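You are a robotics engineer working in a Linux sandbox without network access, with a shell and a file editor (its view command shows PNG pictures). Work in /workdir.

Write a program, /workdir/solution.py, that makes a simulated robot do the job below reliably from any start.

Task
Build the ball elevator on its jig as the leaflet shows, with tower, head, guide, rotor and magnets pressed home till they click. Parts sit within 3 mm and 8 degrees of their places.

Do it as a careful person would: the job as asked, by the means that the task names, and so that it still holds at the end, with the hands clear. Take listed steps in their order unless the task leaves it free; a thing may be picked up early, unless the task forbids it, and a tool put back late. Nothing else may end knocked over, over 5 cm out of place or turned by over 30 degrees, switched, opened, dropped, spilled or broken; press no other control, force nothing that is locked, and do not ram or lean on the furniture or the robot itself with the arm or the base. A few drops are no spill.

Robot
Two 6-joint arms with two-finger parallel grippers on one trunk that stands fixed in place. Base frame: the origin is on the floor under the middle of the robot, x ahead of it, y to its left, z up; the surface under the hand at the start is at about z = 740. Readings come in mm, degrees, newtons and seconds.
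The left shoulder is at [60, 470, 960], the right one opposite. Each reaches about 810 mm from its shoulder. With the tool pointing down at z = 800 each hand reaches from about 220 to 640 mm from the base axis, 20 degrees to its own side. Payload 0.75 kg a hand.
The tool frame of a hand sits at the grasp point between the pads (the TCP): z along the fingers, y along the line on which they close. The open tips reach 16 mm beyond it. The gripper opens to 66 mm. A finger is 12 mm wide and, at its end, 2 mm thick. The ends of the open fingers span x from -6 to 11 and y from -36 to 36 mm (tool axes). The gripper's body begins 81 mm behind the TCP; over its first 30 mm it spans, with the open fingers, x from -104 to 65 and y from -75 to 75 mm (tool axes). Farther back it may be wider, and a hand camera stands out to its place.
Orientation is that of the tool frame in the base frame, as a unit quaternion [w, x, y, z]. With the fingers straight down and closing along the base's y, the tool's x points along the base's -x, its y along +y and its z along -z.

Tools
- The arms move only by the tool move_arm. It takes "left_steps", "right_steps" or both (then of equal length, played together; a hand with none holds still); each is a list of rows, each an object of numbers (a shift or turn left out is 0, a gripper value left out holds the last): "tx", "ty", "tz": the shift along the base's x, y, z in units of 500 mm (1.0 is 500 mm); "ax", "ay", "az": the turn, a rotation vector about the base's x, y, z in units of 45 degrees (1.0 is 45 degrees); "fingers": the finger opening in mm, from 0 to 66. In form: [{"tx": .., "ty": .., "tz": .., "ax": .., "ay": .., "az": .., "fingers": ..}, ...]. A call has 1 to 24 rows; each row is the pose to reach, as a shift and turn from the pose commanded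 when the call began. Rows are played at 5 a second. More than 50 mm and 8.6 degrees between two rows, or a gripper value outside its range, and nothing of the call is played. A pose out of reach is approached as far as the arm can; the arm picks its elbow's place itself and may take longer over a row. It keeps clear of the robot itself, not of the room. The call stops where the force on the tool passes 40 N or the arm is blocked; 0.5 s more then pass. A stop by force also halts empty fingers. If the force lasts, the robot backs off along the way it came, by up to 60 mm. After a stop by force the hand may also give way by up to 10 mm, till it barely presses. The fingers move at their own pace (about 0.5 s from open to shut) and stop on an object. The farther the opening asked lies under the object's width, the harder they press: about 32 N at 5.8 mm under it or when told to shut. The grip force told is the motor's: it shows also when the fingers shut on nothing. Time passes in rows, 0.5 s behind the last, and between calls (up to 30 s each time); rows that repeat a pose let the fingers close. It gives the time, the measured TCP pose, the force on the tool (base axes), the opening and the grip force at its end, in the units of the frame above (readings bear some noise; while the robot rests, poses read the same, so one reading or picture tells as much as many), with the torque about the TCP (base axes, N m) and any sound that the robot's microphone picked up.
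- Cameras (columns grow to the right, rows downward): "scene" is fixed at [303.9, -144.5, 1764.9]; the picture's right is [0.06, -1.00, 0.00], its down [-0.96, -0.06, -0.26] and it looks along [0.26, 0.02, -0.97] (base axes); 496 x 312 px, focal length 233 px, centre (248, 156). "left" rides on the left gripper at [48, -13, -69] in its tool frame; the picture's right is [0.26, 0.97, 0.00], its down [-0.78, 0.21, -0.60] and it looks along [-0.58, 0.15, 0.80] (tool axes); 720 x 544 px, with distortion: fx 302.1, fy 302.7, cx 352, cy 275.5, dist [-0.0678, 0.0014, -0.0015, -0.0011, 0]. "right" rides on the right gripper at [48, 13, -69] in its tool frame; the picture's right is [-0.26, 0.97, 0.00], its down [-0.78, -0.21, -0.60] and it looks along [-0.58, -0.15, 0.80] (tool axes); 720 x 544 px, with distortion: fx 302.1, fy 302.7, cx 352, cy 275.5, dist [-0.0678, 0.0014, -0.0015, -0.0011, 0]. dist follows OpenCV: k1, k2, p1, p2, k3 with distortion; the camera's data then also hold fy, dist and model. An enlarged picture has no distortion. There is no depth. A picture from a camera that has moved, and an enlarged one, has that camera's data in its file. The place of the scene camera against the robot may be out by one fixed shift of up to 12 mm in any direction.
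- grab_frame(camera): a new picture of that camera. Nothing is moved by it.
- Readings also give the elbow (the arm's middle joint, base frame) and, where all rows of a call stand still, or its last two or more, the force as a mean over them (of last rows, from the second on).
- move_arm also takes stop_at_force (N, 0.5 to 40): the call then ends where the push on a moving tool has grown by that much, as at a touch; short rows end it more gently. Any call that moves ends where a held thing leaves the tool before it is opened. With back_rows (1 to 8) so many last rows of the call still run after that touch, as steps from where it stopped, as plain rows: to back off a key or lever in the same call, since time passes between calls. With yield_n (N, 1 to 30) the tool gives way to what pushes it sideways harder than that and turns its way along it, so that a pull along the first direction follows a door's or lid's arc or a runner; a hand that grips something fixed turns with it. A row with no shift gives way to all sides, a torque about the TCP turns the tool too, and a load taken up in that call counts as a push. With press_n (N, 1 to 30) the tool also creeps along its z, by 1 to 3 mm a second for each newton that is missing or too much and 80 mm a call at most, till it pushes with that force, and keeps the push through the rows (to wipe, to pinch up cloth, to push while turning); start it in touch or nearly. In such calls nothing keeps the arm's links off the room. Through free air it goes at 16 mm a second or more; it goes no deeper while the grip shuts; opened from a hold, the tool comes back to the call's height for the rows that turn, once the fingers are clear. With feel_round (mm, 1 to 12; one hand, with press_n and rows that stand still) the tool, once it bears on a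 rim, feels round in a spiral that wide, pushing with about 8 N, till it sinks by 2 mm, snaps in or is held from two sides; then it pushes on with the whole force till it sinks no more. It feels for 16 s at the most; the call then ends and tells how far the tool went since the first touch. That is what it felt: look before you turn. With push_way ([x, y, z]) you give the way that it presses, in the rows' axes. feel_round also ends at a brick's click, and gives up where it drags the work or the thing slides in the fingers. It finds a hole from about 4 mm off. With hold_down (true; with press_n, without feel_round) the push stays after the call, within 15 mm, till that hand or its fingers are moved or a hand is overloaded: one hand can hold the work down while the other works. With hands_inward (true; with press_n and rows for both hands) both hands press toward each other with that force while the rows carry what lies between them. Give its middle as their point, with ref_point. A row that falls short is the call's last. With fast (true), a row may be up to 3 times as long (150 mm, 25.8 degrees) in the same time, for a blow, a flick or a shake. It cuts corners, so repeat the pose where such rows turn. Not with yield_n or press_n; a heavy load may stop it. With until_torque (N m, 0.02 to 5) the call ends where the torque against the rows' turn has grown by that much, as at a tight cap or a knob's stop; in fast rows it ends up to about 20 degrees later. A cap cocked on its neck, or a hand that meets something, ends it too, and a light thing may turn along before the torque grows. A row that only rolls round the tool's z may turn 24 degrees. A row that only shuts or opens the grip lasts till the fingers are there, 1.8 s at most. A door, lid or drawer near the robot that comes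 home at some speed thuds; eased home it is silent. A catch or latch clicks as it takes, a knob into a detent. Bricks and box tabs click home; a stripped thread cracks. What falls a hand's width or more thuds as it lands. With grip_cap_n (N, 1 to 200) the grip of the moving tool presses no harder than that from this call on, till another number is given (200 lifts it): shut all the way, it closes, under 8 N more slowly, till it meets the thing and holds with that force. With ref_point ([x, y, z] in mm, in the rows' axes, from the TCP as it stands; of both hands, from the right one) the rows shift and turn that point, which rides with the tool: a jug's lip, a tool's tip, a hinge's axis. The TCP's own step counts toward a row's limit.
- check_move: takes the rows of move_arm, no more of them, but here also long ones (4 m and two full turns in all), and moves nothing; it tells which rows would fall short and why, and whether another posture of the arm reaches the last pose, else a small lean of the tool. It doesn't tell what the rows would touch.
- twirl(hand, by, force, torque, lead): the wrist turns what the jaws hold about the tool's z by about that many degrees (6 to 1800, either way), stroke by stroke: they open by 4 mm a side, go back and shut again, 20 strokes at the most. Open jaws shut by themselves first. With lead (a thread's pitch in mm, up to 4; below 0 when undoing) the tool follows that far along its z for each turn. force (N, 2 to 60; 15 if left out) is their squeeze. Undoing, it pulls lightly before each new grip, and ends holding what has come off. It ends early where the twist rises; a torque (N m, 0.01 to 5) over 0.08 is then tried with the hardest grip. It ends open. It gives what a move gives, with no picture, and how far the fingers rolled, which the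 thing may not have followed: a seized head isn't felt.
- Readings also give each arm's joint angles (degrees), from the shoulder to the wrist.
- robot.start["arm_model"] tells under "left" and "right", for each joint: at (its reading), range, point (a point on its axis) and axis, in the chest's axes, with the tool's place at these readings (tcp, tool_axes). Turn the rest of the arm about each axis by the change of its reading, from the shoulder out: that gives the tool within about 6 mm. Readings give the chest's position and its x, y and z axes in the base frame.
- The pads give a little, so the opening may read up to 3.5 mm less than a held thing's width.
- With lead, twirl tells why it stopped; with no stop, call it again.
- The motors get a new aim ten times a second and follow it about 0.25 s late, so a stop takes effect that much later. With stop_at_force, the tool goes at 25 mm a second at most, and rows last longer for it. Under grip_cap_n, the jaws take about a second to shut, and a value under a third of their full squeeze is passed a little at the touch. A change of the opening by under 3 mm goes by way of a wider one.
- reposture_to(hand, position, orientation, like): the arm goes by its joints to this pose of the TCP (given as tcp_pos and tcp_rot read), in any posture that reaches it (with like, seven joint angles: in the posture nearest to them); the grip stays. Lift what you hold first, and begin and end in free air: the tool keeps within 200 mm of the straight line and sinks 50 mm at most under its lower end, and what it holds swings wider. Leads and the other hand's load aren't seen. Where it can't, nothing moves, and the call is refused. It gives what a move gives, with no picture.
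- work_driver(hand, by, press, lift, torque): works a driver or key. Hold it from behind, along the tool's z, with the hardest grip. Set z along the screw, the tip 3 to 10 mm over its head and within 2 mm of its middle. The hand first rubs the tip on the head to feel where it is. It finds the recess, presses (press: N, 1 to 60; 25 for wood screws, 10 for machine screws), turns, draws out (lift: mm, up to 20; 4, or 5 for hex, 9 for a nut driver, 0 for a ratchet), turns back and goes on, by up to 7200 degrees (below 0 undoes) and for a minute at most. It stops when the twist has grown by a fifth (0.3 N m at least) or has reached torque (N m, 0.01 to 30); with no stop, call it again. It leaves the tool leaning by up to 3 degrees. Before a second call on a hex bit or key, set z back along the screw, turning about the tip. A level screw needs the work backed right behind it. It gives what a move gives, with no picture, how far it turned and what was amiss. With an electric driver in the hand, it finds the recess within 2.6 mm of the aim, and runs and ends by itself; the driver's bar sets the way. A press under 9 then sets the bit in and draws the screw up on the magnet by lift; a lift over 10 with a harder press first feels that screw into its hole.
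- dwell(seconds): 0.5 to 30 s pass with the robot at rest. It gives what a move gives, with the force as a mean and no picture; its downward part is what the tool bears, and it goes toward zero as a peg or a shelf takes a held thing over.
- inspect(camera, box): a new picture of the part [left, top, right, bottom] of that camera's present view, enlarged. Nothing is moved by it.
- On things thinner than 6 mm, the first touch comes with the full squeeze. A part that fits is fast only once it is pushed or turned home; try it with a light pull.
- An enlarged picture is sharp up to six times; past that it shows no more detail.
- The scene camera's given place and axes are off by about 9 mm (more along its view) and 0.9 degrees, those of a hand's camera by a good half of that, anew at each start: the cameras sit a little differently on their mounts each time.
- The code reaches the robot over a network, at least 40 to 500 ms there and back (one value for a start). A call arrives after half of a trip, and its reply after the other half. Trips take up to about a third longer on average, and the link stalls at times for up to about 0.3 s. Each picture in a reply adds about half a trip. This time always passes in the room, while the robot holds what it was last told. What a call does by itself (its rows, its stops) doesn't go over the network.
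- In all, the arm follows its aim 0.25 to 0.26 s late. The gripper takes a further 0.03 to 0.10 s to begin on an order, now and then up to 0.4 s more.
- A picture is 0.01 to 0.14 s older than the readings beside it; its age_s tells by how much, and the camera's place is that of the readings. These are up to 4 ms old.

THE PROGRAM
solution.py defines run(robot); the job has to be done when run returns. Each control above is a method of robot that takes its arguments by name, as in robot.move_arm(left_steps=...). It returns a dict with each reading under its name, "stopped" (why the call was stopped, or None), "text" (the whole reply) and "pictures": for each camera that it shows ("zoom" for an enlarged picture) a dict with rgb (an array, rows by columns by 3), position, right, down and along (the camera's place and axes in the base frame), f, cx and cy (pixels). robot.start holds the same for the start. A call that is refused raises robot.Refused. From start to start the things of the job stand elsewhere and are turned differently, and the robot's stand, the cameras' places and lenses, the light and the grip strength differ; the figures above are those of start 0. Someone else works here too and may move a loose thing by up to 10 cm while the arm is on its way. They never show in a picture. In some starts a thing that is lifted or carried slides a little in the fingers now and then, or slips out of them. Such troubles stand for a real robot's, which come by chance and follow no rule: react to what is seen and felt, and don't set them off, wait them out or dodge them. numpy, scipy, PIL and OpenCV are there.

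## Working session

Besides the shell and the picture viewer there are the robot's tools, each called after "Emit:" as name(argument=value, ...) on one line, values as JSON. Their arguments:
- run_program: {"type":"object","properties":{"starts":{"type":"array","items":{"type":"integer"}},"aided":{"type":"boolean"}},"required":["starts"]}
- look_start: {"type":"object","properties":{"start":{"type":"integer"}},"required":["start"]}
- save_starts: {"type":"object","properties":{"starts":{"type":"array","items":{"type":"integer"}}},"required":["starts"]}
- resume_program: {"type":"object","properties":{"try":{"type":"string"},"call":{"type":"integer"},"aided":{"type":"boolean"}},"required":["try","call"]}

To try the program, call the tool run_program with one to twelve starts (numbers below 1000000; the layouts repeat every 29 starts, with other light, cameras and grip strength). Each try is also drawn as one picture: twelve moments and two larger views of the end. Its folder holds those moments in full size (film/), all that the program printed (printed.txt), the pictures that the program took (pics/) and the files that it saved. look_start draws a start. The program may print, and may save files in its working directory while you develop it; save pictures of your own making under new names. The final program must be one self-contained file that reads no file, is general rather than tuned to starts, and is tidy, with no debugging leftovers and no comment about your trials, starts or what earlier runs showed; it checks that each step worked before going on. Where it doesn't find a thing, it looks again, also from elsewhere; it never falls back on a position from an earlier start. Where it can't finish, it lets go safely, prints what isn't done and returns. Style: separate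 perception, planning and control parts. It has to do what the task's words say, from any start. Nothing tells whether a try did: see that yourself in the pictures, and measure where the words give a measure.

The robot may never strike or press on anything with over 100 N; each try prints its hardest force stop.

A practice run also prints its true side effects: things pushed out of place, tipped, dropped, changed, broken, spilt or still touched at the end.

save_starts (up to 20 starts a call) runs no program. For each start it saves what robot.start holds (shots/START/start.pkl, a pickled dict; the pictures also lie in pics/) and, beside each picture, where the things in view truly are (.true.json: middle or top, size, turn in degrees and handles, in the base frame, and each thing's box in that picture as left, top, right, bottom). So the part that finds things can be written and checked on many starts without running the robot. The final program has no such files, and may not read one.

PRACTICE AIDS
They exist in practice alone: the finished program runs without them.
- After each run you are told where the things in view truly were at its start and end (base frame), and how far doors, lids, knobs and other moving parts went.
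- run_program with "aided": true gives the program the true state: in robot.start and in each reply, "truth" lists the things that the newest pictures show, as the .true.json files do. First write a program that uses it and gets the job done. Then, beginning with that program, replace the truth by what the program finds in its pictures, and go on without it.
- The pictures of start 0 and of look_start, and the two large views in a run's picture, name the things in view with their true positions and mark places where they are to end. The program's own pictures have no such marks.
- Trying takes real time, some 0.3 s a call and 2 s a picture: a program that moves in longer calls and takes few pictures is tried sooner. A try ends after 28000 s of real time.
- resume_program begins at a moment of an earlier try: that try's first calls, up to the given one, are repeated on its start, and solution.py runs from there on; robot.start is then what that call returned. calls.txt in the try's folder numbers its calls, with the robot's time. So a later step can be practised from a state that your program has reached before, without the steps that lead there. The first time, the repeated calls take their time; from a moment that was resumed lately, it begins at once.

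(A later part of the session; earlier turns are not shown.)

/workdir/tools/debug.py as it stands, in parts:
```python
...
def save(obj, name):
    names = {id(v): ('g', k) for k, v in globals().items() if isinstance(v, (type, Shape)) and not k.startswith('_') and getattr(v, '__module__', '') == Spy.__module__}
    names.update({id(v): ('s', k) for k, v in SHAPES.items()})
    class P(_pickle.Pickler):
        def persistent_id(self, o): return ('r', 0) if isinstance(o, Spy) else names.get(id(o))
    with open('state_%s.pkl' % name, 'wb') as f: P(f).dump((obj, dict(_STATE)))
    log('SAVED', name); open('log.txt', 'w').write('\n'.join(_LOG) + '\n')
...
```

```bash
cd /workdir; cat > /tmp/sheet.py <<'E'
import os,re
from PIL import Image, ImageDraw
def sheet(starts,n,out,w=330):
    S=Image.new('RGB',(w*n,w*len(starts)))
    for r,s in enumerate(starts):
        d=f'runs/054_start{s}/pics'
        fs=sorted([f for f in os.listdir(d) if f.endswith('.png')],key=lambda f:int(f.split('_')[0]))[-n:]
        for c,f in enumerate(fs):
            im=Image.open(f'{d}/{f}').convert('RGB'); im.thumbnail((w,w))
            ImageDraw.Draw(im).text((3,3),f'{s} {f}',fill='red')
            S.paste(im,(c*w,r*w))
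    S.save(out)
sheet([1000,1035,1049,1063,1077],6,'/tmp/endsheet.png')
E
python3 /tmp/sheet.py; head -3 runs/054_start1007/calls.txt | cut -c1-250; for s in 1000 1014 1021 1028 1035 1042 1049 1056 1063 1070 1077 1007; do echo $s clicks $(grep -ci click runs/054_start$s/calls.txt) thuds $(grep -ci thud runs/054_start$s/calls.txt); done
```

```text
1 1.7 s move_arm
2 4.1 s move_arm
3 4.2 s inspect
1000 clicks 0 thuds 0
1014 clicks 0 thuds 0
1021 clicks 0 thuds 0
1028 clicks 0 thuds 0
1035 clicks 0 thuds 0
1042 clicks 0 thuds 0
1049 clicks 0 thuds 0
1056 clicks 0 thuds 0
1063 clicks 0 thuds 0
1070 clicks 0 thuds 0
1077 clicks 0 thuds 0
1007 clicks 0 thuds 0
```

View /tmp/endsheet.png

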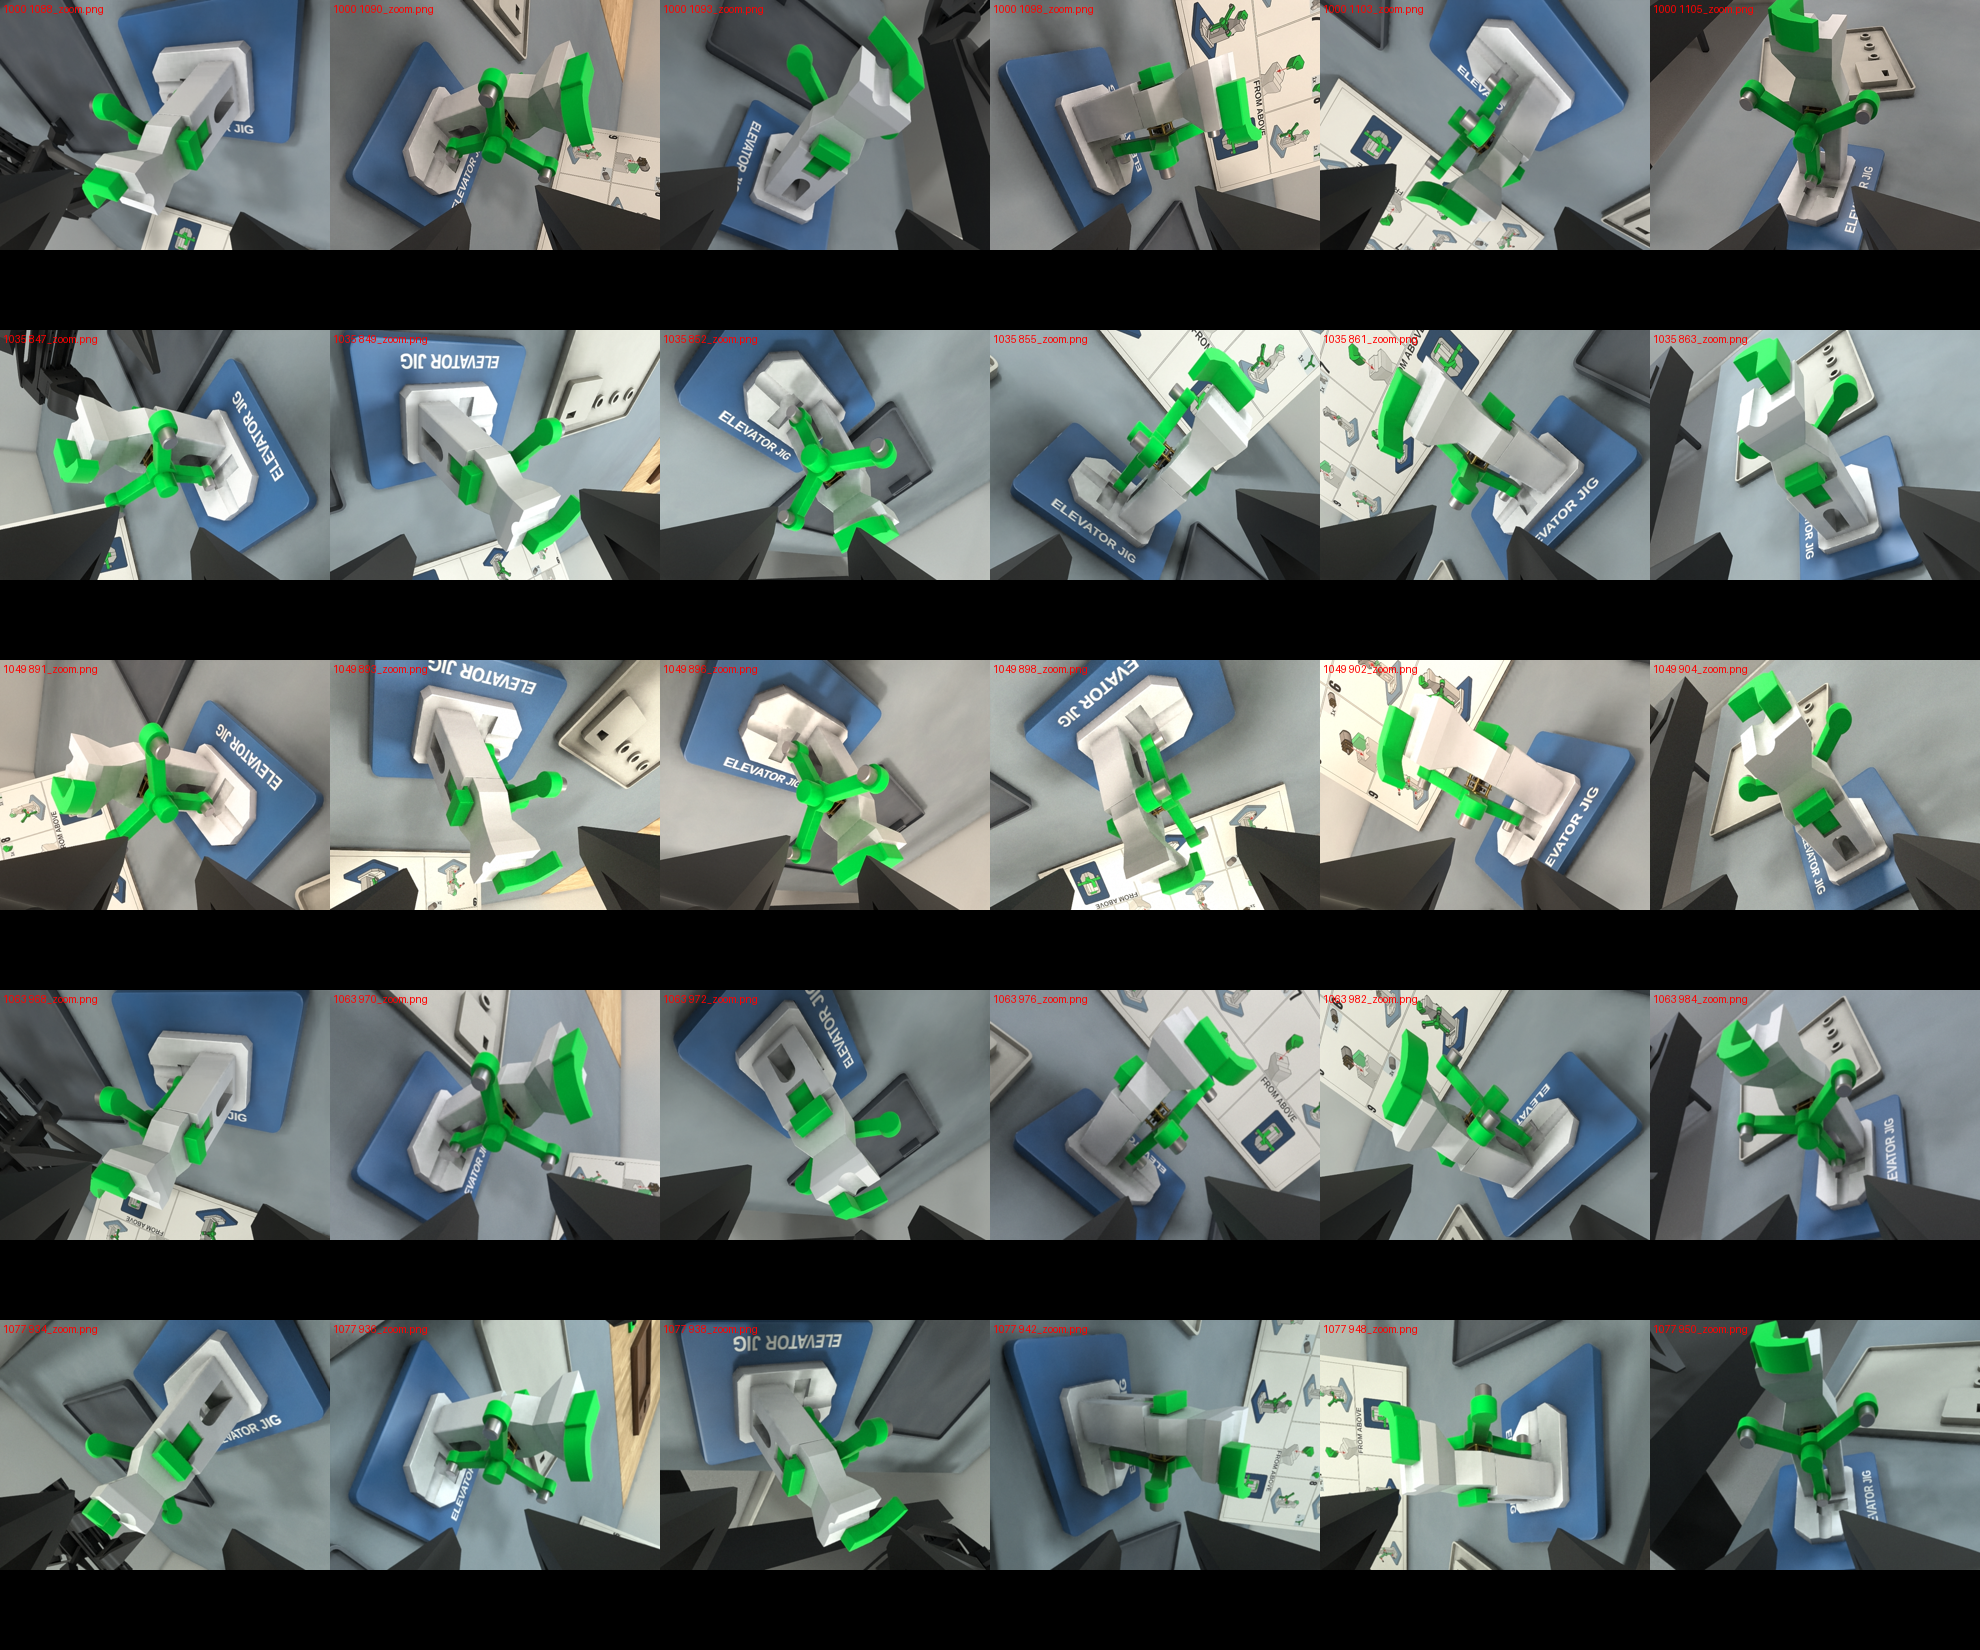

